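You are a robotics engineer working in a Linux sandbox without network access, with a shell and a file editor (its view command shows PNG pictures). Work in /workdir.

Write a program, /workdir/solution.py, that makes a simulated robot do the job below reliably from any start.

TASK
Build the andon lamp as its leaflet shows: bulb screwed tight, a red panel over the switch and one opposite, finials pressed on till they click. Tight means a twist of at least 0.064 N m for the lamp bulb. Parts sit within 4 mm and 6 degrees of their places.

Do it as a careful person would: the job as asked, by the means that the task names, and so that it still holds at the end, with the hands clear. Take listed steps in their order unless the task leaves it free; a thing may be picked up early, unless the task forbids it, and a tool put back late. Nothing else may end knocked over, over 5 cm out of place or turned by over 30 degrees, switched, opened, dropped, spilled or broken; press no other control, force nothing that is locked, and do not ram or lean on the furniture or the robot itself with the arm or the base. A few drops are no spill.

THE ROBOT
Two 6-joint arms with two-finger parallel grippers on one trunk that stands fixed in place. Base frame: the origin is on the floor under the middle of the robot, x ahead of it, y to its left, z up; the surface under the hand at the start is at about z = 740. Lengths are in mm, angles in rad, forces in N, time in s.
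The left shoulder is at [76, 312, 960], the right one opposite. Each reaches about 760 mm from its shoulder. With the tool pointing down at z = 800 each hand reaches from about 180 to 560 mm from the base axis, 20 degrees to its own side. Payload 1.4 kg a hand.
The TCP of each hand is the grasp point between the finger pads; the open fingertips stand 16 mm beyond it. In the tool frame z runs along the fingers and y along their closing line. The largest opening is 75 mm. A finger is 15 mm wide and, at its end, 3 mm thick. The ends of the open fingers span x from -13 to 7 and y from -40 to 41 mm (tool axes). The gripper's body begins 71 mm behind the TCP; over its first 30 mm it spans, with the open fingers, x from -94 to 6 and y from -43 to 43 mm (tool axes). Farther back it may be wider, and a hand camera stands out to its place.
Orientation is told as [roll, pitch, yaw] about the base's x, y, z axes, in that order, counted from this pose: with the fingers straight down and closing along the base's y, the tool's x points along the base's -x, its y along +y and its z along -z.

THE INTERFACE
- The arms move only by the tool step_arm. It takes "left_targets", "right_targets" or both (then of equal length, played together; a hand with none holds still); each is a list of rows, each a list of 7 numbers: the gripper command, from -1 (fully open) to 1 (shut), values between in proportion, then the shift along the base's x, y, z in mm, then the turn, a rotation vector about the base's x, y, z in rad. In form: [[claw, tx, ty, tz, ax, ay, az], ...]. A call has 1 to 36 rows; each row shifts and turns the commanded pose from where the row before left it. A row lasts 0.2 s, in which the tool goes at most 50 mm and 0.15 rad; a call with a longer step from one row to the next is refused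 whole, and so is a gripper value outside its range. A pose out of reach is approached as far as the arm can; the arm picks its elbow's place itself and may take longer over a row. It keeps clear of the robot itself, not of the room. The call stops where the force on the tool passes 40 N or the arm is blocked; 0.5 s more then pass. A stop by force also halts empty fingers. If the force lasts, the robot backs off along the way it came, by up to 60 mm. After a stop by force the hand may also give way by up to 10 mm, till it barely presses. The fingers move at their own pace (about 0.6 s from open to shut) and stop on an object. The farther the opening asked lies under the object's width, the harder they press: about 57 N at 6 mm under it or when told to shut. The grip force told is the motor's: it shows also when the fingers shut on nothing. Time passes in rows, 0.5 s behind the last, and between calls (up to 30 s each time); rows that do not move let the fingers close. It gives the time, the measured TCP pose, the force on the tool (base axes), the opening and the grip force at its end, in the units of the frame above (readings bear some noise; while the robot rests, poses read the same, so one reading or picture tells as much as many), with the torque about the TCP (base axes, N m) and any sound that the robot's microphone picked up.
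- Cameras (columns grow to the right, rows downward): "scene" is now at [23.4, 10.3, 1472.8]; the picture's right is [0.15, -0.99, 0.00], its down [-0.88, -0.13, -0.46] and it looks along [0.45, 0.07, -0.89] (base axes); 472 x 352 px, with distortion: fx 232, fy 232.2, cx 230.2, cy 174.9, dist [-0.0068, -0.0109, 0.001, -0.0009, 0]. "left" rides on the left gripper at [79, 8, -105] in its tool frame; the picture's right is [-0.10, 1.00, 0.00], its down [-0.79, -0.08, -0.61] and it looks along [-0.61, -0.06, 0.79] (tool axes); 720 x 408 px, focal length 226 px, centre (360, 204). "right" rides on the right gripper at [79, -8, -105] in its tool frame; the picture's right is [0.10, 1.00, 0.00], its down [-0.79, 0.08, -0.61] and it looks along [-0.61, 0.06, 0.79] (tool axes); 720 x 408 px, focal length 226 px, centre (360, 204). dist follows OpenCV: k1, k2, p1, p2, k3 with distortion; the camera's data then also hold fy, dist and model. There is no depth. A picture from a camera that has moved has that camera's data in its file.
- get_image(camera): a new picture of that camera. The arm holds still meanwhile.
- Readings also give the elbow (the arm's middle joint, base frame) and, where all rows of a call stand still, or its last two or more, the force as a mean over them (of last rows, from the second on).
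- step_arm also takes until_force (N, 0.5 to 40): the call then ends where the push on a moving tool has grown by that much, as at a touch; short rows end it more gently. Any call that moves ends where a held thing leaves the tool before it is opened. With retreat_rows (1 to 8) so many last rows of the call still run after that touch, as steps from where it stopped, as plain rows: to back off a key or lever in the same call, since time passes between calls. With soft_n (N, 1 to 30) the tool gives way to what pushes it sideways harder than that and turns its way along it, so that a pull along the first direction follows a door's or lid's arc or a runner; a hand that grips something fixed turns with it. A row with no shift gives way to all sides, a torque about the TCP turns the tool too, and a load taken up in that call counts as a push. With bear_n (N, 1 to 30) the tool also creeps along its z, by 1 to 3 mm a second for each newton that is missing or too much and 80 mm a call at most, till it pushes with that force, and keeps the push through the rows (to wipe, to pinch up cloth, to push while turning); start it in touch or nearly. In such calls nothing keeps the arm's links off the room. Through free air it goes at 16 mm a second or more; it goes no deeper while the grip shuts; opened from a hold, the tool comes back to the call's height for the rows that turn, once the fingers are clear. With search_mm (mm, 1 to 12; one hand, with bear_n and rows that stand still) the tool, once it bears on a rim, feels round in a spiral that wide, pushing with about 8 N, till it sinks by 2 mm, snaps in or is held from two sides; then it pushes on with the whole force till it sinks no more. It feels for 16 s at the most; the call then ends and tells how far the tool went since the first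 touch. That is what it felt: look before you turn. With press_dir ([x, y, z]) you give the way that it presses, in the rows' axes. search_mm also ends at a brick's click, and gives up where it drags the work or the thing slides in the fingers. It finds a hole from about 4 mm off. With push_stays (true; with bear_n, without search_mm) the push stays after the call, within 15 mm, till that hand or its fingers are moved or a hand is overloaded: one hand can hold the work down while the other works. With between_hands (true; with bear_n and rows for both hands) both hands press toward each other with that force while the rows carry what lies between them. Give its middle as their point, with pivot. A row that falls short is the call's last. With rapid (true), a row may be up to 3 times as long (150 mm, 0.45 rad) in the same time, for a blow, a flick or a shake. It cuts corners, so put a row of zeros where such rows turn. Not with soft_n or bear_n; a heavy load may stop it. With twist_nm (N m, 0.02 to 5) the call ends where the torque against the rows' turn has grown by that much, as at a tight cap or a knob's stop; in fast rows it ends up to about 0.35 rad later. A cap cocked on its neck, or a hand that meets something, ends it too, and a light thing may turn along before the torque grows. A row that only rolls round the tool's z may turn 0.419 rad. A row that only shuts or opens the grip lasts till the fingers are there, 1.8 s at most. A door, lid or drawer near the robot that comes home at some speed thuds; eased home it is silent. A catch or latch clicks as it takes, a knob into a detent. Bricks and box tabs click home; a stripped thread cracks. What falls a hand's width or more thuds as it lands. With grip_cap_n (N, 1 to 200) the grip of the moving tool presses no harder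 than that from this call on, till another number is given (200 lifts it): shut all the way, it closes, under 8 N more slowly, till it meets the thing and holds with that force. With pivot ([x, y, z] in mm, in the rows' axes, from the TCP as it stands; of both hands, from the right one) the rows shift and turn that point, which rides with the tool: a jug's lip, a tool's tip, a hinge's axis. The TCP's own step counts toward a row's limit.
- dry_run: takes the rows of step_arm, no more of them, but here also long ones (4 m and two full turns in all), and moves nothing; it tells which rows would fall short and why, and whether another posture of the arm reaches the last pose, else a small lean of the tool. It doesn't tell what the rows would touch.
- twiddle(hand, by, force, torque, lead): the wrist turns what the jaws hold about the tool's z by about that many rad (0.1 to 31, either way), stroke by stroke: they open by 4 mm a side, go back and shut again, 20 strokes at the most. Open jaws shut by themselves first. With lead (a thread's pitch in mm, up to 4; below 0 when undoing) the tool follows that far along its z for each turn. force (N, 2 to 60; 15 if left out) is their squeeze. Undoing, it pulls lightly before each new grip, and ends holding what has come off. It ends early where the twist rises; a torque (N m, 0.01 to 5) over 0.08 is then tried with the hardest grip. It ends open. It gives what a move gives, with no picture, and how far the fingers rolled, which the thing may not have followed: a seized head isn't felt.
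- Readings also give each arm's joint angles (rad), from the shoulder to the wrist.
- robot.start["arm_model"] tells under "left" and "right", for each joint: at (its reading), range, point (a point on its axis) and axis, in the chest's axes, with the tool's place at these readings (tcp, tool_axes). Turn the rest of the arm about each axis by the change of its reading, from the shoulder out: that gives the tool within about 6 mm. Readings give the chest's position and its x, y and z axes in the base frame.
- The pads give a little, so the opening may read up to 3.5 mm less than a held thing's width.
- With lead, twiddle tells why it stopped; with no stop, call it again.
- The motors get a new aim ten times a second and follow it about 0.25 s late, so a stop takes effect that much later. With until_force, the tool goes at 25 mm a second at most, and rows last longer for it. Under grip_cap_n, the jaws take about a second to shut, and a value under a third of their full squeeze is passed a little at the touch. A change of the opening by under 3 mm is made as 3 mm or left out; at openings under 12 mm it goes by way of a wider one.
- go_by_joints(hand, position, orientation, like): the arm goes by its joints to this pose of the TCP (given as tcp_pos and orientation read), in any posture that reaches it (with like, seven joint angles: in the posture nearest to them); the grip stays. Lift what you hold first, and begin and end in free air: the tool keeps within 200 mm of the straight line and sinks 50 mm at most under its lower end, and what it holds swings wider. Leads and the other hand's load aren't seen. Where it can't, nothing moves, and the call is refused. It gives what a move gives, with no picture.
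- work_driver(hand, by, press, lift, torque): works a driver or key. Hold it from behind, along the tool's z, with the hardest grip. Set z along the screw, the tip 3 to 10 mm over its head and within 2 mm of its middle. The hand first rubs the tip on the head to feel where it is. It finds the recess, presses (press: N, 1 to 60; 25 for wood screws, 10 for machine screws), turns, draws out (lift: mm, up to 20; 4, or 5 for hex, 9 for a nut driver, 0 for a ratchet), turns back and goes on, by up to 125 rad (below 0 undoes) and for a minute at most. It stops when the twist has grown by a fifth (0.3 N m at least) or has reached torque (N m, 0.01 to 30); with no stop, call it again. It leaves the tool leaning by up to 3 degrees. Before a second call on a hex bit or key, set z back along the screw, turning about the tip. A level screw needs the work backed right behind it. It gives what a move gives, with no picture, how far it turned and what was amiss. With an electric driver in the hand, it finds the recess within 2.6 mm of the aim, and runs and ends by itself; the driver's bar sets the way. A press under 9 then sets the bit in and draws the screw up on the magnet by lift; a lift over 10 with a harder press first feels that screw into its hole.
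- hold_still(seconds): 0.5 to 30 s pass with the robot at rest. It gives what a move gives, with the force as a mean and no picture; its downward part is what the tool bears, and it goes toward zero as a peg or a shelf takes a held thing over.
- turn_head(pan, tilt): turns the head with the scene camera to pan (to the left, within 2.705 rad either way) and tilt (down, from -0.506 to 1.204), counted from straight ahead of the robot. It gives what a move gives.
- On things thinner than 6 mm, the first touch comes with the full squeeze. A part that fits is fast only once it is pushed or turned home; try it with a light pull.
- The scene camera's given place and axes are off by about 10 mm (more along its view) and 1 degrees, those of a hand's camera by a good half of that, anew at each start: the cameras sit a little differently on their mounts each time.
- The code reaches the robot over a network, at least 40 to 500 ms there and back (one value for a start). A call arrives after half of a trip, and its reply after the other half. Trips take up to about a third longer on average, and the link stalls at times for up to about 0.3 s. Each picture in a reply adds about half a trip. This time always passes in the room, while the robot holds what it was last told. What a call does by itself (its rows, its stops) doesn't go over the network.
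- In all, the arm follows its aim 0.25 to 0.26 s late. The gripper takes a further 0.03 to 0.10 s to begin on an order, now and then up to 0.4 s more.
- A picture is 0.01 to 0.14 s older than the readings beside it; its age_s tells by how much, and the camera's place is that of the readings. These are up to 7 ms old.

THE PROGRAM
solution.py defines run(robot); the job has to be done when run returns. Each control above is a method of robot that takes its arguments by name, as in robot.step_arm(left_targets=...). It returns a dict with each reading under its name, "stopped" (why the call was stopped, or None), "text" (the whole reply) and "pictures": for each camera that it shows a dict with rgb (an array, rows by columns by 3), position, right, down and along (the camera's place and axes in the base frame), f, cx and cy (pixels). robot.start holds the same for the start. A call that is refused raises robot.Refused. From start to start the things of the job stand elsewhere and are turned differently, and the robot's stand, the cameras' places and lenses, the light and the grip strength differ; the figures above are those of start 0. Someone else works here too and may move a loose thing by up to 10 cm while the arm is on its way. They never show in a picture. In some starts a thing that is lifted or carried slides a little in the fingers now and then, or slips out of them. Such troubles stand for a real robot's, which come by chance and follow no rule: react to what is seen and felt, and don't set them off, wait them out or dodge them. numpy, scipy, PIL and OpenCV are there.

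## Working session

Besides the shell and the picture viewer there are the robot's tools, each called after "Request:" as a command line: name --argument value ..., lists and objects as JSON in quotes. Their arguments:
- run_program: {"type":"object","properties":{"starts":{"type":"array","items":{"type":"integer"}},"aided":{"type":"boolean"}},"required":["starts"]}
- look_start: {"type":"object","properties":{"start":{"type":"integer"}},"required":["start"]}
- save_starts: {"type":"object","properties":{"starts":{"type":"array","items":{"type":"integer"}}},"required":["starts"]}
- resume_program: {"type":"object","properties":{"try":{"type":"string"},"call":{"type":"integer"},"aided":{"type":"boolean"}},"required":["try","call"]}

Start 0 reads:
time: 0.0
left_tcp_pos: [248.9, 476.6, 1028.8]
left_orientation: [0.021, 0.003, 0.004]
left_ft_force: [-0.3, 0.1, -0.2]
left_torque: [0.01, -0.03, 0.05]
left_grip_width: 75.1
left_gripper_force: 0.0
left_joint angles: [-0.639, 0.084, 0.0, 1.543, 1.504, 1.588, -0.635]
left_elbow: [94.0, 324.8, 1222.9]
right_tcp_pos: [305.3, -135.6, 980.1]
right_orientation: [0.014, -0.005, 0.004]
right_ft_force: [0.0, 0.0, 0.3]
right_torque: [0.02, 0.03, 0.02]
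right_grip_width: 75.1
right_gripper_force: 0.0
right_joint angles: [0.513, 0.22, 0.0, 1.58, 1.33, 1.562, 0.51]
right_elbow: [128.0, -262.1, 1218.0]
chest position: [-0.0, 0.1, 960.0]
chest axes: [[1.0, 0.0004, 0.0], [-0.0004, 1.0, 0.0], [0.0, 0.0, 1.0]]
head pan, tilt: [0.147, 1.098]
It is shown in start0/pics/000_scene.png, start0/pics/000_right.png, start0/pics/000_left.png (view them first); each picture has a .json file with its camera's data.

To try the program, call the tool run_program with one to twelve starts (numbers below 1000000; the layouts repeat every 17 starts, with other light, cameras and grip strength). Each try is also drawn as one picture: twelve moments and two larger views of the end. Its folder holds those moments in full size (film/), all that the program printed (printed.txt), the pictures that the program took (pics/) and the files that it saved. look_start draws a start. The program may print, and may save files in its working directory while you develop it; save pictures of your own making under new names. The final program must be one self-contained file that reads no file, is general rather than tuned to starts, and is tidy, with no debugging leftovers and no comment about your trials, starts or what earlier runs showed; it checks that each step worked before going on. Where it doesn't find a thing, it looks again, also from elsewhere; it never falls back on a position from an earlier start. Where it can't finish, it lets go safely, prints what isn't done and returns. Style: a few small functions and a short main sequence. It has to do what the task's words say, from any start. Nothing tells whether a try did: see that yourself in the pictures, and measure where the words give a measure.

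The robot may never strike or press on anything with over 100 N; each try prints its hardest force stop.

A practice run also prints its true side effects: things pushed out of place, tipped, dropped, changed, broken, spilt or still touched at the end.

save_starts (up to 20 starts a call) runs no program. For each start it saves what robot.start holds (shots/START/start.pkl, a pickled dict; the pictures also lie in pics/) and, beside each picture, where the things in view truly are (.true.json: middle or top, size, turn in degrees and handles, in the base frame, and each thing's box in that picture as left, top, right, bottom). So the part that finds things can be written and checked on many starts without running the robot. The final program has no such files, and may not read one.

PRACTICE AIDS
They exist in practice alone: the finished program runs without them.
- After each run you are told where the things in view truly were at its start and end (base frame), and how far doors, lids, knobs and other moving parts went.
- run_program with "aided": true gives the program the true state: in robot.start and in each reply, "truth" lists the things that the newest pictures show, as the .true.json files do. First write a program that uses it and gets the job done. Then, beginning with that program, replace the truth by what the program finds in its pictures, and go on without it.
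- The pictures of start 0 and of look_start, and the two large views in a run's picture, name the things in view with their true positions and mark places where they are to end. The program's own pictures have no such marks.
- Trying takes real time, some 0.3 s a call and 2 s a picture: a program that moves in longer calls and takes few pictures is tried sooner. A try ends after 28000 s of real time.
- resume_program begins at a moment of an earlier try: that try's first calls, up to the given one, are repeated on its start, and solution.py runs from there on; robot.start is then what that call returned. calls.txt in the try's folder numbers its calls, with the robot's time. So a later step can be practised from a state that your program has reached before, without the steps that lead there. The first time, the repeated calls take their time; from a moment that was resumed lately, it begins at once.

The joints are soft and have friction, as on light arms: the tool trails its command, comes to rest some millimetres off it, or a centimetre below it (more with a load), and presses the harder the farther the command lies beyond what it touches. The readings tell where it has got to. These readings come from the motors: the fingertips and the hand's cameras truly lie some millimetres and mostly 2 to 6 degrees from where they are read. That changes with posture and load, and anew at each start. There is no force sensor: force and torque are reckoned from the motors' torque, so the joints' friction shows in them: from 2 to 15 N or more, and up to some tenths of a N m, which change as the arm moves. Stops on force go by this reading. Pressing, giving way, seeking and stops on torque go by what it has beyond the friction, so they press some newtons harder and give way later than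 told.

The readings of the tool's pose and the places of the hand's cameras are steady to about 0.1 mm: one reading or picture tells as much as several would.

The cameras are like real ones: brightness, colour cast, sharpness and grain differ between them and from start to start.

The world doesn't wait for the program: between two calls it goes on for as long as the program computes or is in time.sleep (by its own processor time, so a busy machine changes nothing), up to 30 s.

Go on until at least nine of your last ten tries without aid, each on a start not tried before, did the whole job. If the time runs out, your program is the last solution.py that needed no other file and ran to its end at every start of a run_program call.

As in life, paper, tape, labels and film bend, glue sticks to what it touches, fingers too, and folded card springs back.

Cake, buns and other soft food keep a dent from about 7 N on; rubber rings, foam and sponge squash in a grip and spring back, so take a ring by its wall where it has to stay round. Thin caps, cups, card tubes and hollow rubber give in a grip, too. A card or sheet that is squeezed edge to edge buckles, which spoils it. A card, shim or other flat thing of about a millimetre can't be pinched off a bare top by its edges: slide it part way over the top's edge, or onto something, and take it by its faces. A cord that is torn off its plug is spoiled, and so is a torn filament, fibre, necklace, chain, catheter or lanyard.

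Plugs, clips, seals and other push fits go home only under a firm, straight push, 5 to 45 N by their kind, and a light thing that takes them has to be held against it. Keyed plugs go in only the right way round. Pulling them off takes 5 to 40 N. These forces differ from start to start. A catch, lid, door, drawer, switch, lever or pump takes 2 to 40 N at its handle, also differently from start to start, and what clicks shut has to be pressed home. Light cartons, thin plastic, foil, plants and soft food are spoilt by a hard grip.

```bash
cd /workdir; ls -laR . | head -50; cat start0/pics/*.json; nproc; free -g; python3 --version
```

```text
.:
total 16
drwxr-xr-x  4 agent agent 4096 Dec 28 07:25 .
drwxr-xr-x 22 root  root  4096 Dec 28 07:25 ..
drwxr-xr-x  2 agent agent 4096 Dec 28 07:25 pics
drwxr-xr-x  3 agent agent 4096 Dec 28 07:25 start0

./pics:
total 8
drwxr-xr-x 2 agent agent 4096 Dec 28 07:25 .
drwxr-xr-x 4 agent agent 4096 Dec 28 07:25 ..

./start0:
total 12
drwxr-xr-x 3 agent agent 4096 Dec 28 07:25 .
drwxr-xr-x 4 agent agent 4096 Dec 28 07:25 ..
drwxr-xr-x 2 agent agent 4096 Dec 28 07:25 pics

./start0/pics:
total 1244
drwxr-xr-x 2 agent agent   4096 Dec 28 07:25 .
drwxr-xr-x 3 agent agent   4096 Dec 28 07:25 ..
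-rw-r--r-- 1 agent agent    195 Jan  1  1970 000_left.json
-rw-r--r-- 1 agent agent 509715 Jan  1  1970 000_left.png
-rw-r--r-- 1 agent agent    196 Jan  1  1970 000_right.json
-rw-r--r-- 1 agent agent 480695 Jan  1  1970 000_right.png
-rw-r--r-- 1 agent agent    273 Jan  1  1970 000_scene.json
-rw-r--r-- 1 agent agent 257553 Jan  1  1970 000_scene.png
{"position": [170.1, 481.4, 1134.0], "right": [0.0927, 0.9955, 0.019], "down": [0.7896, -0.0851, 0.6077], "along": [0.6065, -0.0415, -0.794], "f": 226.4, "cx": 360.0, "cy": 204.0, "age_s": 0.022}{"position": [225.3, -146.0, 1083.9], "right": [-0.1018, 0.9947, 0.0126], "down": [0.7837, 0.0723, 0.6169], "along": [0.6127, 0.0726, -0.787], "f": 226.4, "cx": 360.0, "cy": 204.0, "age_s": 0.042}{"position": [23.4, 10.3, 1472.8], "right": [0.1469, -0.9892, 0.0], "down": [-0.8806, -0.1307, -0.4554], "along": [0.4505, 0.0669, -0.8903], "f": 232.0, "cx": 230.2, "cy": 174.9, "fy": 232.2, "dist": [-0.0068, -0.0109, 0.001, -0.0009, 0], "model": "radial", "age_s": 0.031}2
               total        used        free      shared  buff/cache   available
Mem:               3           0           3           0           0           3
Swap:              0           0           0
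Python 3.13.15
```

View /workdir/start0/pics/000_scene.png

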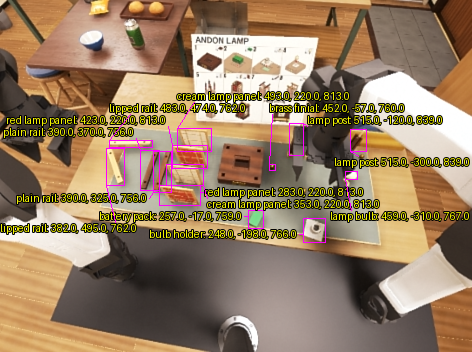

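View /workdir/start0/pics/000_right.png

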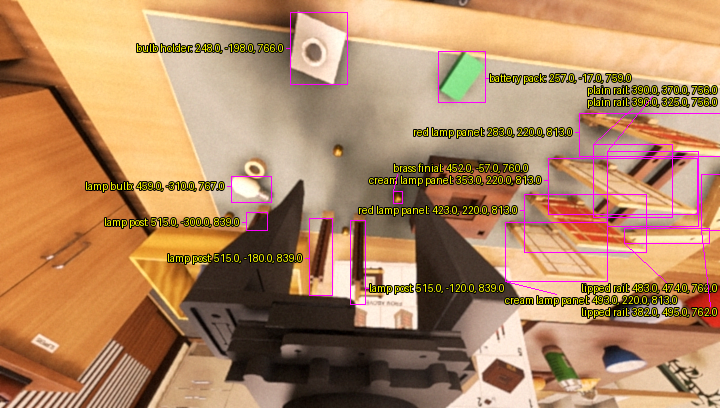

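View /workdir/start0/pics/000_left.png

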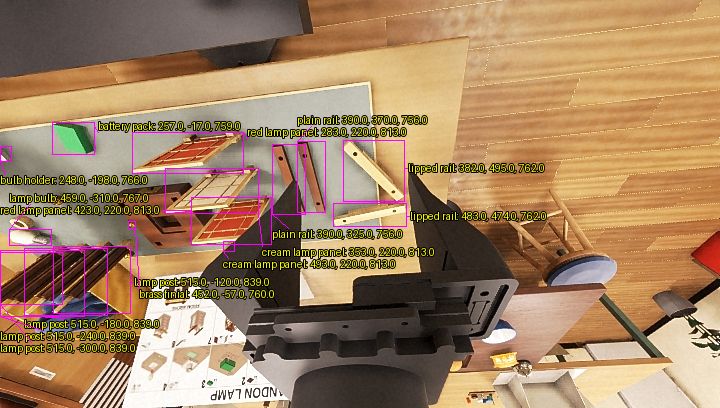

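Request:
save_starts --starts '[0,1,2,3,4,5,6,7,8,9,10,11,12,13,14,15,16]'

```text
shots/0: start.pkl, pics/000_scene.true.json, pics/000_right.true.json, pics/000_left.true.json
shots/1: start.pkl, pics/000_scene.true.json, pics/000_right.true.json, pics/000_left.true.json
shots/2: start.pkl, pics/000_scene.true.json, pics/000_right.true.json, pics/000_left.true.json
shots/3: start.pkl, pics/000_scene.true.json, pics/000_right.true.json, pics/000_left.true.json
shots/4: start.pkl, pics/000_scene.true.json, pics/000_right.true.json, pics/000_left.true.json
shots/5: start.pkl, pics/000_scene.true.json, pics/000_right.true.json, pics/000_left.true.json
shots/6: start.pkl, pics/000_scene.true.json, pics/000_right.true.json, pics/000_left.true.json
shots/7: start.pkl, pics/000_scene.true.json, pics/000_right.true.json, pics/000_left.true.json
shots/8: start.pkl, pics/000_scene.true.json, pics/000_right.true.json, pics/000_left.true.json
shots/9: start.pkl, pics/000_scene.true.json, pics/000_right.true.json, pics/000_left.true.json
shots/10: start.pkl, pics/000_scene.true.json, pics/000_right.true.json, pics/000_left.true.json
shots/11: start.pkl, pics/000_scene.true.json, pics/000_right.true.json, pics/000_left.true.json
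shots/12: start.pkl, pics/000_scene.true.json, pics/000_right.true.json, pics/000_left.true.json
shots/13: start.pkl, pics/000_scene.true.json, pics/000_right.true.json, pics/000_left.true.json
shots/14: start.pkl, pics/000_scene.true.json, pics/000_right.true.json, pics/000_left.true.json
shots/15: start.pkl, pics/000_scene.true.json, pics/000_right.true.json, pics/000_left.true.json
shots/16: start.pkl, pics/000_scene.true.json, pics/000_right.true.json, pics/000_left.true.json
```

```bash
cd /workdir; ls -R shots | head -40; cat shots/0/pics/*scene.true.json; pip list 2>/dev/null
```

```text
shots:
0
1
10
11
12
13
14
15
16
2
3
4
5
6
7
8
9

shots/0:
pics
start.pkl

shots/0/pics:
000_left.json
000_left.png
000_left.true.json
000_right.json
000_right.png
000_right.true.json
000_scene.json
000_scene.png
000_scene.true.json

shots/1:
pics
start.pkl

shots/1/pics:
000_left.json
{"time_s": 0.0, "things": [{"name": "battery pack", "centre": [257.0, -17.0, 759.0], "size": [46.0, 30.0, 17.0], "yaw": 159.0, "tilt": 0, "foot_top_z": [751.0, 768.0], "box": [248, 210, 263, 228]}, {"name": "bulb holder", "centre": [248.0, -198.0, 766.0], "size": [56.0, 56.0, 31.0], "yaw": -104.0, "tilt": 0, "foot_top_z": [751.0, 782.0], "box": [303, 218, 325, 242]}, {"name": "lamp post", "centre": [515.0, -120.0, 839.0], "size": [19.0, 19.0, 176.0], "yaw": -90.0, "tilt": 0, "foot_top_z": [751.0, 927.0], "box": [289, 123, 303, 155]}, {"name": "red lamp panel", "centre": [283.0, 220.0, 813.0], "size": [99.0, 4.0, 124.0], "yaw": -90.0, "tilt": 2, "foot_top_z": [751.0, 875.0], "box": [159, 185, 200, 205]}, {"name": "plain rail", "centre": [390.0, 325.0, 756.0], "size": [156.0, 18.0, 11.0], "yaw": 0.0, "tilt": 0, "foot_top_z": [751.0, 762.0], "box": [153, 151, 171, 192]}, {"name": "lamp post", "centre":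 [515.0, -180.0, 839.0], "size": [19.0, 19.0, 176.0], "yaw": -90.0, "tilt": 0, "foot_top_z": [751.0, 927.0]}, {"name": "cream lamp panel", "centre": [353.0, 220.0, 813.0], "size": [99.0, 4.0, 124.0], "yaw": -90.0, "tilt": 2, "foot_top_z": [751.0, 875.0], "box": [166, 164, 203, 185]}, {"name": "plain rail", "centre": [390.0, 370.0, 756.0], "size": [156.0, 18.0, 11.0], "yaw": 0.0, "tilt": 0, "foot_top_z": [751.0, 762.0], "box": [140, 150, 159, 190]}, {"name": "lamp post", "centre": [515.0, -240.0, 839.0], "size": [19.0, 19.0, 176.0], "yaw": -90.0, "tilt": 0, "foot_top_z": [751.0, 927.0]}, {"name": "red lamp panel", "centre": [423.0, 220.0, 813.0], "size": [99.0, 4.0, 124.0], "yaw": -90.0, "tilt": 2, "foot_top_z": [751.0, 875.0], "box": [172, 145, 207, 168]}, {"name": "lipped rail", "centre": [483.0, 474.0, 762.0], "size": [156.0, 18.0, 22.0], "yaw": -82.0, "tilt": 0, "foot_top_z": [751.0, 772.0], "box": [109, 140, 152, 147]}, {"name": "lamp post", "centre": [515.0, -300.0, 839.0], "size": [19.0, 19.0, 176.0], "yaw": -90.0, "tilt": 0, "foot_top_z": [751.0, 927.0], "box": [350, 129, 366, 151]}, {"name": "cream lamp panel", "centre": [493.0, 220.0, 813.0], "size": [99.0, 4.0, 124.0], "yaw": -90.0, "tilt": 2, "foot_top_z": [751.0, 875.0], "box": [177, 128, 211, 151]}, {"name": "lipped rail", "centre": [382.0, 495.0, 762.0], "size": [156.0, 18.0, 22.0], "yaw": 36.0, "tilt": 0, "foot_top_z": [751.0, 773.0], "box": [106, 148, 124, 185]}, {"name": "lamp bulb", "centre": [459.0, -310.0, 767.0], "size": [32.0, 32.0, 64.0], "yaw": 30.0, "tilt": 90, "foot_top_z": [751.0, 783.0], "box": [345, 171, 357, 179]}, {"name": "brass finial", "centre": [452.0, -57.0, 760.0], "size": [16.0, 16.0, 19.0], "yaw": -174.0, "tilt": 0, "foot_top_z": [751.0, 770.0], "box": [269, 164, 275, 170]}]}
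```

```bash
cd /workdir; python3 -c "
import pickle,json,numpy as np
s=pickle.load(open('shots/0/start.pkl','rb'))
for k,v in s.items():
    if k=='pictures':
        for c,p in v.items(): print(c,{a:(b.shape if a=='rgb' else b) for a,b in p.items()})
    else: print(k,':',v)
"
for c in right left; do cat shots/0/pics/000_$c.true.json; echo; done; python3 -c "import cv2,scipy,numpy,PIL;print(cv2.__version__,scipy.__version__,numpy.__version__,PIL.__version__)"; python3 -c "import matplotlib"; python3 -c "import torch"; python3 -c "import sklearn"; python3 -c "import numba"; which gcc g++ cc; ls /usr/local/lib/python3.13/site-packages
```

```text
stopped : None
text : time: 0.0
left_tcp_pos: [248.9, 476.6, 1028.8]
left_orientation: [0.021, 0.003, 0.004]
left_ft_force: [-0.3, 0.1, -0.2]
left_torque: [0.01, -0.03, 0.05]
left_grip_width: 75.1
left_gripper_force: 0.0
left_joint angles: [-0.639, 0.084, 0.0, 1.543, 1.504, 1.588, -0.635]
left_elbow: [94.0, 324.8, 1222.9]
right_tcp_pos: [305.3, -135.6, 980.1]
right_orientation: [0.014, -0.005, 0.004]
right_ft_force: [0.0, 0.0, 0.3]
right_torque: [0.02, 0.03, 0.02]
right_grip_width: 75.1
right_gripper_force: 0.0
right_joint angles: [0.513, 0.22, 0.0, 1.58, 1.33, 1.562, 0.51]
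right_elbow: [128.0, -262.1, 1218.0]
chest position: [-0.0, 0.1, 960.0]
chest axes: [[1.0, 0.0004, 0.0], [-0.0004, 1.0, 0.0], [0.0, 0.0, 1.0]]
head pan, tilt: [0.147, 1.098]
time : 0.0
left_tcp_pos : [248.9, 476.6, 1028.8]
left_orientation : [0.021, 0.003, 0.004]
left_ft_force : [-0.3, 0.1, -0.2]
left_torque : [0.01, -0.03, 0.05]
left_grip_width : 75.1
left_gripper_force : 0.0
left_joint angles : [-0.639, 0.084, 0.0, 1.543, 1.504, 1.588, -0.635]
left_elbow : [94.0, 324.8, 1222.9]
right_tcp_pos : [305.3, -135.6, 980.1]
right_orientation : [0.014, -0.005, 0.004]
right_ft_force : [0.0, 0.0, 0.3]
right_torque : [0.02, 0.03, 0.02]
right_grip_width : 75.1
right_gripper_force : 0.0
right_joint angles : [0.513, 0.22, 0.0, 1.58, 1.33, 1.562, 0.51]
right_elbow : [128.0, -262.1, 1218.0]
chest position : [-0.0, 0.1, 960.0]
chest axes : [[1.0, 0.0004, 0.0], [-0.0004, 1.0, 0.0], [0.0, 0.0, 1.0]]
head pan, tilt : [0.147, 1.098]
scene {'position': array([  23.4,   10.3, 1472.8]), 'right': array([ 0.1469, -0.9892,  0.    ]), 'down': array([-0.8806, -0.1307, -0.4554]), 'along': array([ 0.4505,  0.0669, -0.8903]), 'f': 232.0, 'cx': 230.2, 'cy': 174.9, 'fy': 232.2, 'dist': array([-0.0068, -0.0109,  0.001 , -0.0009,  0.    ]), 'model': 'radial', 'age_s': 0.031, 'rgb': (352, 472, 3)}
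right {'position': array([ 225.3, -146. , 1083.9]), 'right': array([-0.1018,  0.9947,  0.0126]), 'down': array([0.7837, 0.0723, 0.6169]), 'along': array([ 0.6127,  0.0726, -0.787 ]), 'f': 226.4, 'cx': 360.0, 'cy': 204.0, 'age_s': 0.042, 'rgb': (408, 720, 3)}
left {'position': array([ 170.1,  481.4, 1134. ]), 'right': array([0.0927, 0.9955, 0.019 ]), 'down': array([ 0.7896, -0.0851,  0.6077]), 'along': array([ 0.6065, -0.0415, -0.794 ]), 'f': 226.4, 'cx': 360.0, 'cy': 204.0, 'age_s': 0.022, 'rgb': (408, 720, 3)}
arm_model : {'left': {'at': [-0.63862, 0.08447, 0.0, 1.54339, 1.50465, 1.58895, -0.6353], 'range': [[-2.58309, 3.01942], [-1.53589, 2.05949], [0.0, 0.0], [0.03491, 3.05433], [-1.53589, 1.53589], [0.03491, 3.10669], [-2.05949, 2.05949]], 'point': [[60.0, 300.0, -40.9], [76.1, 311.9, 0.0], [76.1, 311.9, 0.0], [93.9, 325.2, 263.1], [293.1, 473.0, 309.0], [325.3, 497.0, 235.4], [293.5, 474.1, 199.7]], 'axis': [[0.0, 0.0, -1.0], [-0.5961, 0.8029, 0.0], [0.0, 0.0, 0.0], [-0.5961, 0.8029, 0.0], [-0.5961, 0.8029, 0.0], [0.8029, 0.596, 0.0092], [0.0034, -0.0201, 0.9998]], 'slides': [False, False, False, False, False, False, False], 'tcp': [249.1, 476.6, 68.9], 'tool_axes': [[-1.0, -0.0034, 0.0034], [-0.0034, 0.9998, 0.0201], [-0.0034, 0.0201, -0.9998]]}, 'right': {'at': [0.5126, 0.22044, 0.0, 1.57917, 1.33046, 1.56155, 0.50964], 'range': [[-2.58309, 3.01942], [-1.53589, 2.05949], [0.0, 0.0], [0.03491, 3.05433], [-1.53589, 1.53589], [0.03491, 3.10669], [-2.05949, 2.05949]], 'point': [[60.0, -300.0, -40.9], [77.4, -290.2, 0.0], [77.4, -290.2, 0.0], [127.7, -261.9, 257.6], [347.5, -138.1, 260.5], [382.7, -118.4, 186.9], [348.5, -137.3, 151.2]], 'axis': [[0.0, 0.0, 1.0], [-0.4905, 0.8715, 0.0], [0.0, 0.0, 0.0], [-0.4905, 0.8715, 0.0], [-0.4905, 0.8715, 0.0], [-0.8714, -0.4905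, -0.0116], [0.0056, 0.0137, -0.9999]], 'slides': [False, False, False, False, False, False, False], 'tcp': [305.2, -135.6, 20.0], 'tool_axes': [[-1.0, -0.0029, -0.0056], [-0.003, 0.9999, 0.0137], [0.0056, 0.0137, -0.9999]]}}
{"time_s": 0.0, "things": [{"name": "battery pack", "centre": [257.0, -17.0, 759.0], "size": [46.0, 30.0, 17.0], "yaw": 159.0, "tilt": 0, "foot_top_z": [751.0, 768.0], "box": [438, 51, 485, 102]}, {"name": "bulb holder", "centre": [248.0, -198.0, 766.0], "size": [56.0, 56.0, 31.0], "yaw": -104.0, "tilt": 0, "foot_top_z": [751.0, 782.0], "box": [290, 12, 347, 84]}, {"name": "lamp post", "centre": [515.0, -120.0, 839.0], "size": [19.0, 19.0, 176.0], "yaw": -90.0, "tilt": 0, "foot_top_z": [751.0, 927.0], "box": [350, 220, 365, 304]}, {"name": "red lamp panel", "centre": [283.0, 220.0, 813.0], "size": [99.0, 4.0, 124.0], "yaw": -90.0, "tilt": 2, "foot_top_z": [751.0, 875.0], "box": [579, 113, 720, 156]}, {"name": "plain rail", "centre": [390.0, 325.0, 756.0], "size": [156.0, 18.0, 11.0], "yaw": 0.0, "tilt": 0, "foot_top_z": [751.0, 762.0], "box": [593, 144, 672, 217]}, {"name": "lamp post", "centre": [515.0, -180.0, 839.0], "size": [19.0, 19.0, 176.0], "yaw": -90.0, "tilt": 0, "foot_top_z": [751.0, 927.0], "box": [309, 218, 332, 295]}, {"name": "cream lamp panel", "centre": [353.0, 220.0, 813.0], "size": [99.0, 4.0, 124.0], "yaw": -90.0, "tilt": 2, "foot_top_z": [751.0, 875.0], "box": [548, 158, 697, 214]}, {"name": "plain rail", "centre": [390.0, 370.0, 756.0], "size": [156.0, 18.0, 11.0], "yaw": 0.0, "tilt": 0, "foot_top_z": [751.0, 762.0], "box": [607, 151, 698, 226]}, {"name": "lamp post", "centre": [515.0, -240.0, 839.0], "size": [19.0, 19.0, 176.0], "yaw": -90.0, "tilt": 0, "foot_top_z": [751.0, 927.0]}, {"name": "red lamp panel", "centre": [423.0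, 220.0, 813.0], "size": [99.0, 4.0, 124.0], "yaw": -90.0, "tilt": 2, "foot_top_z": [751.0, 875.0], "box": [524, 194, 646, 252]}, {"name": "lipped rail", "centre": [483.0, 474.0, 762.0], "size": [156.0, 18.0, 22.0], "yaw": -82.0, "tilt": 0, "foot_top_z": [751.0, 772.0], "box": [624, 228, 709, 243]}, {"name": "lamp post", "centre": [515.0, -300.0, 839.0], "size": [19.0, 19.0, 176.0], "yaw": -90.0, "tilt": 0, "foot_top_z": [751.0, 927.0], "box": [246, 212, 267, 230]}, {"name": "cream lamp panel", "centre": [493.0, 220.0, 813.0], "size": [99.0, 4.0, 124.0], "yaw": -90.0, "tilt": 2, "foot_top_z": [751.0, 875.0], "box": [505, 222, 607, 281]}, {"name": "lipped rail", "centre": [382.0, 495.0, 762.0], "size": [156.0, 18.0, 22.0], "yaw": 36.0, "tilt": 0, "foot_top_z": [751.0, 773.0], "box": [701, 174, 720, 230]}, {"name": "lamp bulb", "centre": [459.0, -310.0, 767.0], "size": [32.0, 32.0, 64.0], "yaw": 30.0, "tilt": 90, "foot_top_z": [751.0, 783.0], "box": [231, 176, 271, 202]}, {"name": "brass finial", "centre": [452.0, -57.0, 760.0], "size": [16.0, 16.0, 19.0], "yaw": -174.0, "tilt": 0, "foot_top_z": [751.0, 770.0], "box": [393, 191, 402, 203]}]}
{"time_s": 0.0, "things": [{"name": "battery pack", "centre": [257.0, -17.0, 759.0], "size": [46.0, 30.0, 17.0], "yaw": 159.0, "tilt": 0, "foot_top_z": [751.0, 768.0], "box": [52, 122, 94, 154]}, {"name": "bulb holder", "centre": [248.0, -198.0, 766.0], "size": [56.0, 56.0, 31.0], "yaw": -104.0, "tilt": 0, "foot_top_z": [751.0, 782.0], "box": [0, 146, 11, 161]}, {"name": "lamp post", "centre": [515.0, -120.0, 839.0], "size": [19.0, 19.0, 176.0], "yaw": -90.0, "tilt": 0, "foot_top_z": [751.0, 927.0], "box": [53, 246, 130, 313]}, {"name": "red lamp panel", "centre": [283.0, 220.0, 813.0], "size": [99.0, 4.0, 124.0], "yaw": -90.0, "tilt":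 2, "foot_top_z": [751.0, 875.0], "box": [132, 132, 243, 173]}, {"name": "plain rail", "centre": [390.0, 325.0, 756.0], "size": [156.0, 18.0, 11.0], "yaw": 0.0, "tilt": 0, "foot_top_z": [751.0, 762.0], "box": [272, 144, 305, 214]}, {"name": "lamp post", "centre": [515.0, -180.0, 839.0], "size": [19.0, 19.0, 176.0], "yaw": -90.0, "tilt": 0, "foot_top_z": [751.0, 927.0], "box": [24, 248, 107, 315]}, {"name": "cream lamp panel", "centre": [353.0, 220.0, 813.0], "size": [99.0, 4.0, 124.0], "yaw": -90.0, "tilt": 2, "foot_top_z": [751.0, 875.0], "box": [165, 168, 258, 213]}, {"name": "plain rail", "centre": [390.0, 370.0, 756.0], "size": [156.0, 18.0, 11.0], "yaw": 0.0, "tilt": 0, "foot_top_z": [751.0, 762.0], "box": [297, 141, 325, 212]}, {"name": "lamp post", "centre": [515.0, -240.0, 839.0], "size": [19.0, 19.0, 176.0], "yaw": -90.0, "tilt": 0, "foot_top_z": [751.0, 927.0], "box": [0, 250, 84, 316]}, {"name": "red lamp panel", "centre": [423.0, 220.0, 813.0], "size": [99.0, 4.0, 124.0], "yaw": -90.0, "tilt": 2, "foot_top_z": [751.0, 875.0], "box": [191, 197, 271, 244]}, {"name": "lipped rail", "centre": [483.0, 474.0, 762.0], "size": [156.0, 18.0, 22.0], "yaw": -82.0, "tilt": 0, "foot_top_z": [751.0, 772.0], "box": [333, 203, 406, 226]}, {"name": "lamp post", "centre": [515.0, -300.0, 839.0], "size": [19.0, 19.0, 176.0], "yaw": -90.0, "tilt": 0, "foot_top_z": [751.0, 927.0], "box": [0, 252, 62, 304]}, {"name": "cream lamp panel", "centre": [493.0, 220.0, 813.0], "size": [99.0, 4.0, 124.0], "yaw": -90.0, "tilt": 2, "foot_top_z": [751.0, 875.0], "box": [223, 241, 234, 251]}, {"name": "lipped rail", "centre": [382.0, 495.0, 762.0], "size": [156.0, 18.0, 22.0], "yaw": 36.0, "tilt": 0, "foot_top_z": [751.0, 773.0], "box": [343, 140, 404, 201]}, {"name": "lamp bulb", "centre": [459.0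, -310.0, 767.0], "size": [32.0, 32.0, 64.0], "yaw": 30.0, "tilt": 90, "foot_top_z": [751.0, 783.0], "box": [9, 229, 51, 245]}, {"name": "brass finial", "centre": [452.0, -57.0, 760.0], "size": [16.0, 16.0, 19.0], "yaw": -174.0, "tilt": 0, "foot_top_z": [751.0, 770.0], "box": [128, 221, 135, 228]}]}
4.12.0 1.16.1 2.3.5 12.3.0Traceback (most recent call last):
  File "<string>", line 1, in <module>
    import matplotlib
ModuleNotFoundError: No module named 'matplotlib'
Traceback (most recent call last):
  File "<string>", line 1, in <module>
    import torch
ModuleNotFoundError: No module named 'torch'
Traceback (most recent call last):
  File "<string>", line 1, in <module>
    import sklearn
ModuleNotFoundError: No module named 'sklearn'
Traceback (most recent call last):
  File "<string>", line 1, in <module>
    import numba
ModuleNotFoundError: No module named 'numba'
which: no gcc in (/usr/local/sbin:/usr/local/bin:/usr/sbin:/usr/bin:/sbin:/bin)
which: no g++ in (/usr/local/sbin:/usr/local/bin:/usr/sbin:/usr/bin:/sbin:/bin)
which: no cc in (/usr/local/sbin:/usr/local/bin:/usr/sbin:/usr/bin:/sbin:/bin)
```

```bash
cd /workdir; mkdir -p v; python3 -c "
from PIL import Image
im=Image.open('shots/0/pics/000_scene.png'); print(im.size)
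im.crop((80,20,400,260)).resize((1600,1200),Image.LANCZOS).save('v/a.png')
"
```

```text
(472, 352)
```

View /workdir/v/a.png

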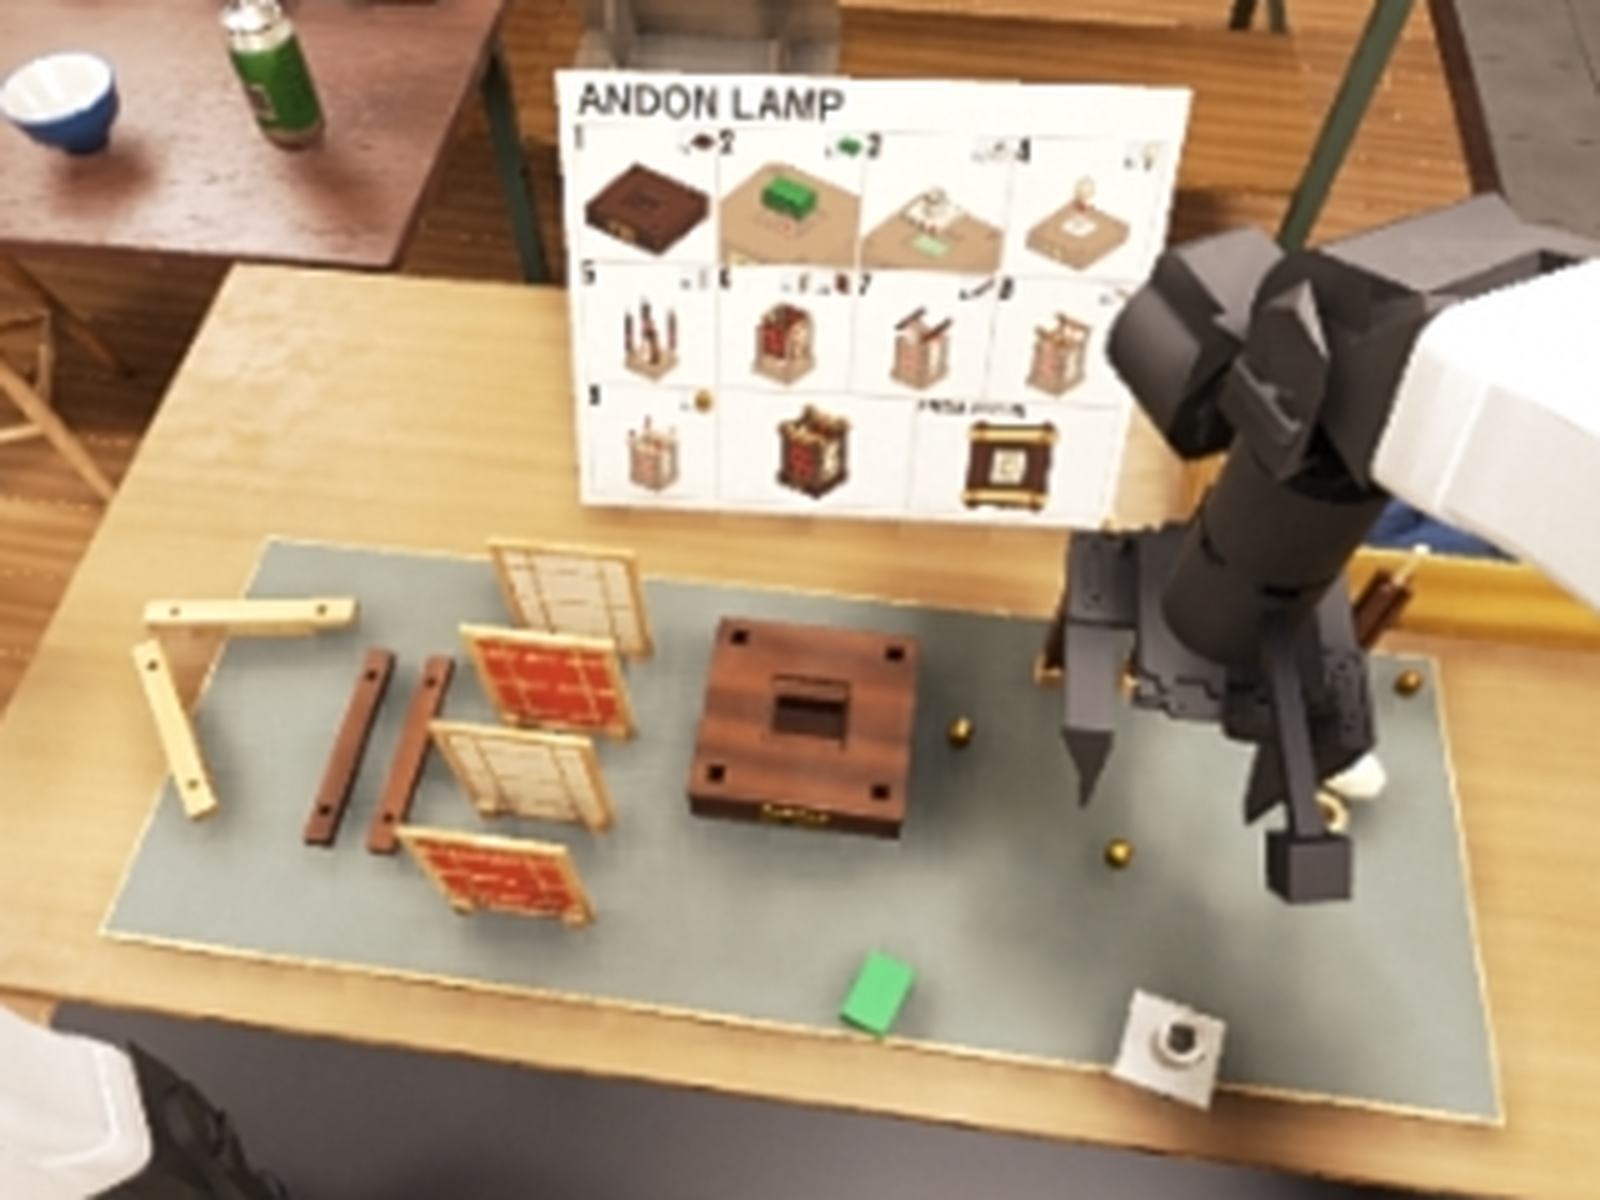

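```bash
cd /workdir; python3 -c "
from PIL import Image
W=Image.new('RGB',(4*472,3*300))
for i in range(12):
    im=Image.open(f'shots/{i+1}/pics/000_scene.png').crop((0,0,472,300))
    W.paste(im,((i%4)*472,(i//4)*300))
W.save('v/a.png')
"
python3 -c "
import json,pickle
for s in range(17):
    T={}
    for c in ['scene','left','right']:
        for t in json.load(open(f'shots/{s}/pics/000_{c}.true.json'))['things']:
            T[(t['name'],tuple(t['centre']))]=t
    st=pickle.load(open(f'shots/{s}/start.pkl','rb'))
    print('==',s,st['left_tcp_pos'],st['right_tcp_pos'],st['head pan, tilt'])
    by={}
    for (n,c),t in T.items(): by.setdefault(n,[]).append('(%d,%d,%d y%d t%d)'%(*c,t['yaw'],t['tilt']))
    if s<7:
      for n in sorted(by): print('  ',n,' '.join(by[n]))
"
```

```text
== 0 [248.9, 476.6, 1028.8] [305.3, -135.6, 980.1] [0.147, 1.098]
   battery pack (257,-17,759 y159 t0)
   brass finial (452,-57,760 y-174 t0)
   bulb holder (248,-198,766 y-104 t0)
   cream lamp panel (353,220,813 y-90 t2) (493,220,813 y-90 t2)
   lamp bulb (459,-310,767 y30 t90)
   lamp post (515,-120,839 y-90 t0) (515,-180,839 y-90 t0) (515,-240,839 y-90 t0) (515,-300,839 y-90 t0)
   lipped rail (483,474,762 y-82 t0) (382,495,762 y36 t0)
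   plain rail (390,325,756 y0 t0) (390,370,756 y0 t0)
   red lamp panel (283,220,813 y-90 t2) (423,220,813 y-90 t2)
== 1 [266.5, 456.4, 977.7] [260.1, -468.5, 977.2] [0.059, 0.974]
   battery pack (628,41,755 y91 t38)
   brass finial (448,146,760 y93 t0)
   bulb holder (306,-199,766 y-123 t0)
   cream lamp panel (403,170,813 y-90 t2) (543,170,813 y-90 t2)
   lamp bulb (326,-284,767 y55 t90)
   lamp post (565,-170,839 y-90 t0) (565,-230,839 y-90 t0) (565,-290,839 y-90 t0) (565,-350,839 y-90 t0)
   lipped rail (563,358,762 y-75 t0) (427,502,751 y-21 t0)
   plain rail (389,271,756 y-12 t0) (359,419,756 y172 t0)
   red lamp panel (333,170,813 y-90 t2) (473,170,813 y-90 t2)
== 2 [239.5, 487.4, 978.8] [281.0, -434.5, 977.5] [0.148, 0.853]
   battery pack (664,88,748 y89 t0)
   brass finial (520,-86,760 y150 t0)
   bulb holder (639,-173,762 y140 t11)
   cream lamp panel (403,220,813 y-90 t2) (543,220,813 y-90 t2)
   lamp bulb (497,-407,764 y-71 t123)
   lamp post (565,-120,839 y-90 t0) (565,-180,839 y-90 t0) (565,-240,839 y-90 t0) (565,-300,839 y-90 t0)
   lipped rail (531,416,762 y-6 t0) (351,484,762 y-129 t0)
   plain rail (440,325,756 y0 t0) (525,507,754 y-157 t13)
   red lamp panel (333,220,813 y-90 t2) (473,220,813 y-90 t2)
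== 3 [261.8, 467.7, 977.1] [304.3, -135.9, 1011.2] [0.124, 0.983]
   battery pack (447,-214,759 y-60 t0)
   brass finial (374,33,760 y110 t0)
   bulb holder (302,-190,766 y-138 t0)
   cream lamp panel (403,220,813 y-90 t2) (543,220,813 y-90 t2)
   lamp bulb (308,-310,767 y23 t90)
   lamp post (565,-120,839 y-90 t0) (565,-180,839 y-90 t0) (565,-240,839 y-90 t0) (565,-300,839 y-90 t0)
   lipped rail (524,406,762 y177 t0) (453,555,751 y31 t0)
   plain rail (440,325,756 y0 t0) (440,370,756 y0 t0)
   red lamp panel (333,220,813 y-90 t2) (473,220,813 y-90 t2)
== 4 [259.9, 297.2, 1029.6] [308.7, -372.0, 976.6] [0.351, 0.955]
   battery pack (310,202,759 y-76 t0)
   brass finial (565,-54,760 y-29 t0)
   bulb holder (264,124,766 y-44 t0)
   cream lamp panel (353,320,813 y-90 t2) (493,320,813 y-90 t2)
   lamp bulb (276,-138,767 y-79 t90)
   lamp post (515,-20,839 y-90 t0) (515,-80,839 y-90 t0) (515,-140,839 y-90 t0) (515,-200,839 y-90 t0)
   lipped rail (390,515,762 y0 t0) (422,626,749 y17 t90)
   plain rail (257,499,756 y81 t0) (390,470,756 y0 t0)
   red lamp panel (283,320,813 y-90 t2) (423,320,813 y-90 t2)
== 5 [291.4, 417.1, 978.0] [224.7, -501.1, 1029.6] [0.138, 1.054]
   battery pack (317,-303,759 y-76 t0)
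   brass finial (218,-61,748 y-128 t90)
   bulb holder (226,-164,765 y127 t15)
   cream lamp panel (353,120,813 y-90 t2) (493,120,813 y-90 t2)
   lamp bulb (554,-369,767 y-60 t90)
   lamp post (515,-220,839 y-90 t0) (515,-280,839 y-90 t0) (515,-340,839 y-90 t0) (515,-400,839 y-90 t0)
   lipped rail (352,323,762 y67 t0) (521,296,762 y-69 t0)
   plain rail (390,225,756 y0 t0) (449,479,745 y-147 t0)
   red lamp panel (283,120,813 y-90 t2) (423,120,813 y-90 t2)
== 6 [355.6, 235.3, 979.9] [274.2, -442.6, 978.4] [0.131, 1.012]
   battery pack (242,-128,759 y178 t0)
   brass finial (582,-16,748 y-71 t104)
   bulb holder (379,-188,766 y-59 t0)
   cream lamp panel (353,220,813 y-90 t2) (493,220,813 y-90 t2)
   lamp bulb (455,-323,767 y-14 t90)
   lamp post (515,-120,839 y-90 t0) (515,-180,839 y-90 t0) (515,-240,839 y-90 t0) (515,-300,839 y-90 t0)
   lipped rail (499,469,762 y40 t0) (332,528,749 y-179 t90)
   plain rail (390,325,756 y0 t0) (351,372,756 y179 t0)
   red lamp panel (283,220,813 y-90 t2) (423,220,813 y-90 t2)
== 7 [321.8, 99.8, 980.0] [240.8, -487.2, 1002.0] [-0.005, 0.99]
== 8 [320.7, 230.7, 979.9] [300.0, -394.4, 977.8] [0.33, 1.037]
== 9 [238.4, 488.8, 981.4] [281.3, -430.2, 977.5] [0.274, 1.035]
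== 10 [309.8, 296.7, 1030.0] [295.7, -404.0, 976.9] [0.195, 1.009]
== 11 [276.7, 188.6, 1023.9] [285.2, -429.8, 976.5] [0.08, 1.089]
== 12 [361.9, 213.1, 980.3] [315.6, -108.2, 980.6] [0.086, 1.04]
== 13 [298.4, 155.1, 1021.8] [298.9, -149.0, 1030.0] [0.216, 1.094]
== 14 [298.6, 141.6, 1017.2] [272.3, -449.9, 977.4] [0.145, 1.098]
== 15 [319.0, 234.8, 979.3] [278.6, -433.1, 996.6] [0.086, 1.0]
== 16 [224.7, 500.1, 998.7] [290.0, -417.9, 1008.5] [0.255, 1.009]
```

View /workdir/v/a.png

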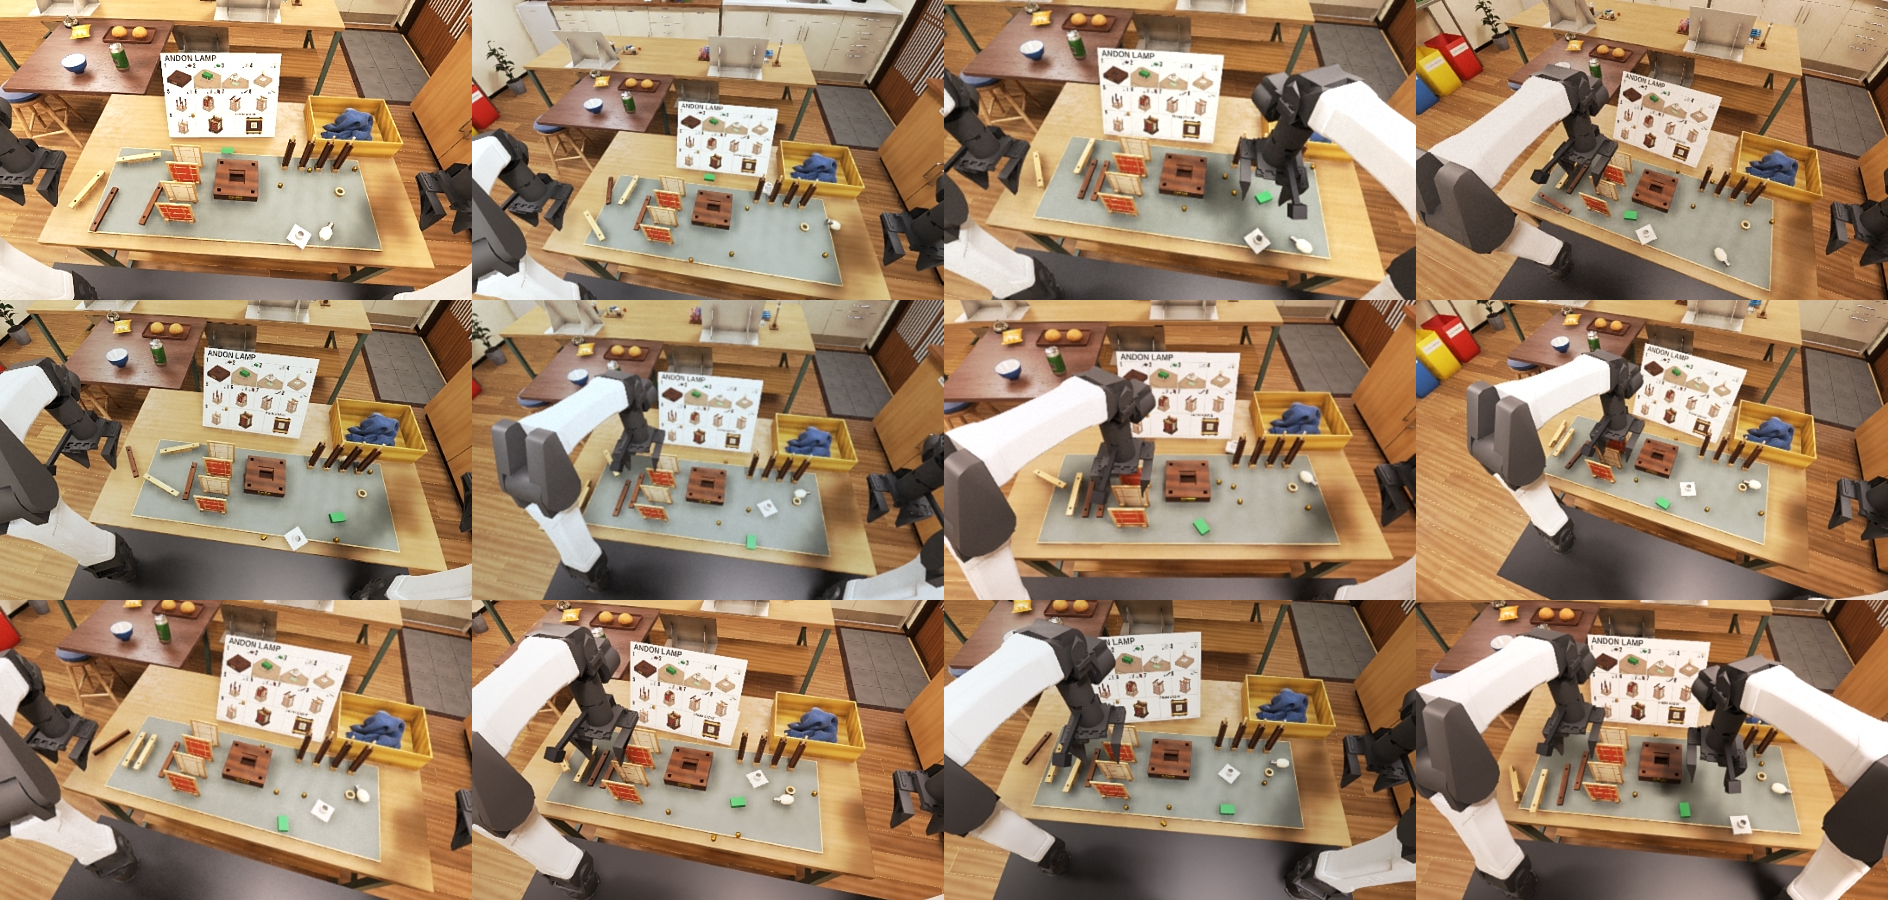

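```bash
cd /workdir; python3 -c "
import json,pickle
for s in range(7,17):
    T={}
    for c in ['scene','left','right']:
        for t in json.load(open(f'shots/{s}/pics/000_{c}.true.json'))['things']:
            T[(t['name'],tuple(t['centre']))]=t
    by={}
    for (n,c),t in T.items(): by.setdefault(n,[]).append('(%d,%d,%d y%d t%d)'%(*c,t['yaw'],t['tilt']))
    print('==',s,'post0',by['lamp post'][0], 'keys',set(json.load(open(f'shots/{s}/pics/000_scene.true.json'))))
    for n in sorted(by):
        if 'post' not in n and 'panel' not in n: print('  ',n,' '.join(by[n]))
"
```

```text
== 7 post0 (565,-220,839 y-90 t0) keys {'things', 'time_s'}
   battery pack (331,-89,759 y-147 t0)
   brass finial (474,-204,760 y-28 t0)
   bulb holder (652,-230,761 y-108 t12)
   lamp bulb (500,-461,767 y-99 t90)
   lipped rail (440,315,762 y0 t0) (500,414,758 y60 t11)
   plain rail (440,225,756 y0 t0) (440,270,756 y0 t0)
== 8 post0 (565,-20,839 y-90 t0) keys {'things', 'time_s'}
   battery pack (310,69,759 y75 t0)
   brass finial (369,197,760 y-85 t0)
   bulb holder (398,-4,766 y-159 t0)
   lamp bulb (494,-230,767 y62 t90)
   lipped rail (485,622,749 y-176 t90) (440,560,762 y0 t0)
   plain rail (495,425,756 y175 t0) (407,476,756 y-8 t0)
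== 9 post0 (565,-70,839 y-90 t0) keys {'things', 'time_s'}
   battery pack (313,-56,759 y-167 t0)
   brass finial (428,-107,760 y-7 t0)
   bulb holder (391,-170,766 y-21 t0)
   lamp bulb (484,-283,767 y14 t90)
   lipped rail (440,465,762 y0 t0) (440,510,762 y0 t0)
   plain rail (440,375,756 y0 t0) (455,620,749 y152 t90)
== 10 post0 (565,-20,839 y-90 t0) keys {'things', 'time_s'}
   battery pack (394,-32,759 y107 t0)
   brass finial (286,-46,760 y-2 t0)
   bulb holder (498,-88,766 y125 t0)
   lamp bulb (428,-175,767 y74 t90)
   lipped rail (440,515,762 y0 t0) (447,617,758 y-133 t11)
   plain rail (440,425,756 y0 t0) (440,470,756 y0 t0)
== 11 post0 (515,-120,839 y-90 t0) keys {'things', 'time_s'}
   battery pack (271,-151,759 y92 t0)
   brass finial (263,38,760 y-116 t0)
   bulb holder (405,-161,766 y-37 t0)
   lamp bulb (459,-338,767 y66 t90)
   lipped rail (360,380,762 y174 t0) (390,460,762 y0 t0)
   plain rail (390,325,756 y0 t0) (461,563,745 y-18 t0)
== 12 post0 (565,-170,839 y-90 t0) keys {'things', 'time_s'}
   battery pack (322,-86,759 y9 t0)
   brass finial (362,77,760 y95 t0)
   bulb holder (291,-261,766 y99 t0)
   lamp bulb (423,-408,767 y-18 t90)
   lipped rail (344,392,762 y-177 t0) (369,488,754 y30 t90)
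   plain rail (440,275,756 y0 t0) (381,322,756 y5 t0)
== 13 post0 (515,-120,839 y-90 t0) keys {'things', 'time_s'}
   battery pack (270,-195,759 y171 t0)
   brass finial (551,-138,760 y-135 t0)
   bulb holder (448,-220,766 y100 t0)
   lamp bulb (562,-239,767 y86 t94)
   lipped rail (383,533,751 y31 t0) (390,460,762 y0 t0)
   plain rail (390,325,756 y0 t0) (316,401,756 y-177 t0)
== 14 post0 (515,-170,839 y-90 t0) keys {'things', 'time_s'}
   battery pack (558,72,759 y-126 t0)
   brass finial (239,20,760 y93 t0)
   bulb holder (421,-220,766 y151 t0)
   lamp bulb (528,-402,767 y24 t90)
   lipped rail (279,367,762 y90 t0) (408,390,762 y13 t0)
   plain rail (455,293,756 y150 t0) (427,513,745 y-154 t0)
== 15 post0 (515,-70,839 y-90 t0) keys {'things', 'time_s'}
   battery pack (337,-113,759 y-64 t0)
   brass finial (265,106,760 y139 t0)
   bulb holder (242,-82,766 y-60 t0)
   lamp bulb (255,-203,767 y-61 t90)
   lipped rail (509,482,762 y89 t0) (388,608,751 y-66 t0)
   plain rail (390,375,756 y0 t0) (390,420,756 y0 t0)
== 16 post0 (565,-20,839 y-90 t0) keys {'things', 'time_s'}
   battery pack (429,-64,759 y-109 t0)
   brass finial (642,12,749 y15 t0)
   bulb holder (296,20,766 y50 t0)
   lamp bulb (320,-185,767 y175 t90)
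   lipped rail (503,560,762 y-53 t0) (404,650,751 y180 t0)
   plain rail (440,425,756 y0 t0) (440,470,756 y0 t0)
```

Request:
look_start --start 1

```text
time: 0.0
left_tcp_pos: [266.5, 456.4, 977.7]
left_orientation: [-0.007, 0.004, 0.005]
left_ft_force: [0.8, 0.0, 0.1]
left_torque: [0.04, 0.02, 0.03]
left_grip_width: 74.9
left_gripper_force: 0.0
left_joint angles: [-0.56, 0.094, 0.0, 1.737, 1.318, 1.567, -0.555]
left_elbow: [97.9, 324.0, 1223.2]
right_tcp_pos: [260.1, -468.5, 977.2]
right_orientation: [-0.009, 0.005, 0.0]
right_ft_force: [0.5, 0.9, -0.1]
right_torque: [0.01, 0.0, -0.01]
right_grip_width: 74.9
right_gripper_force: 0.2
right_joint angles: [-0.599, 0.093, 0.0, 1.74, 1.307, 1.581, -0.599]
right_elbow: [97.0, -324.9, 1222.9]
chest position: [-0.0, 0.0, 959.9]
chest axes: [[1.0, 0.0004, 0.0], [-0.0004, 1.0, 0.0], [0.0, 0.0, 1.0]]
head pan, tilt: [0.059, 0.974]
pictures: runs/002_start1/pics/000_scene.png, runs/002_start1/pics/000_right.png, runs/002_start1/pics/000_left.png
```

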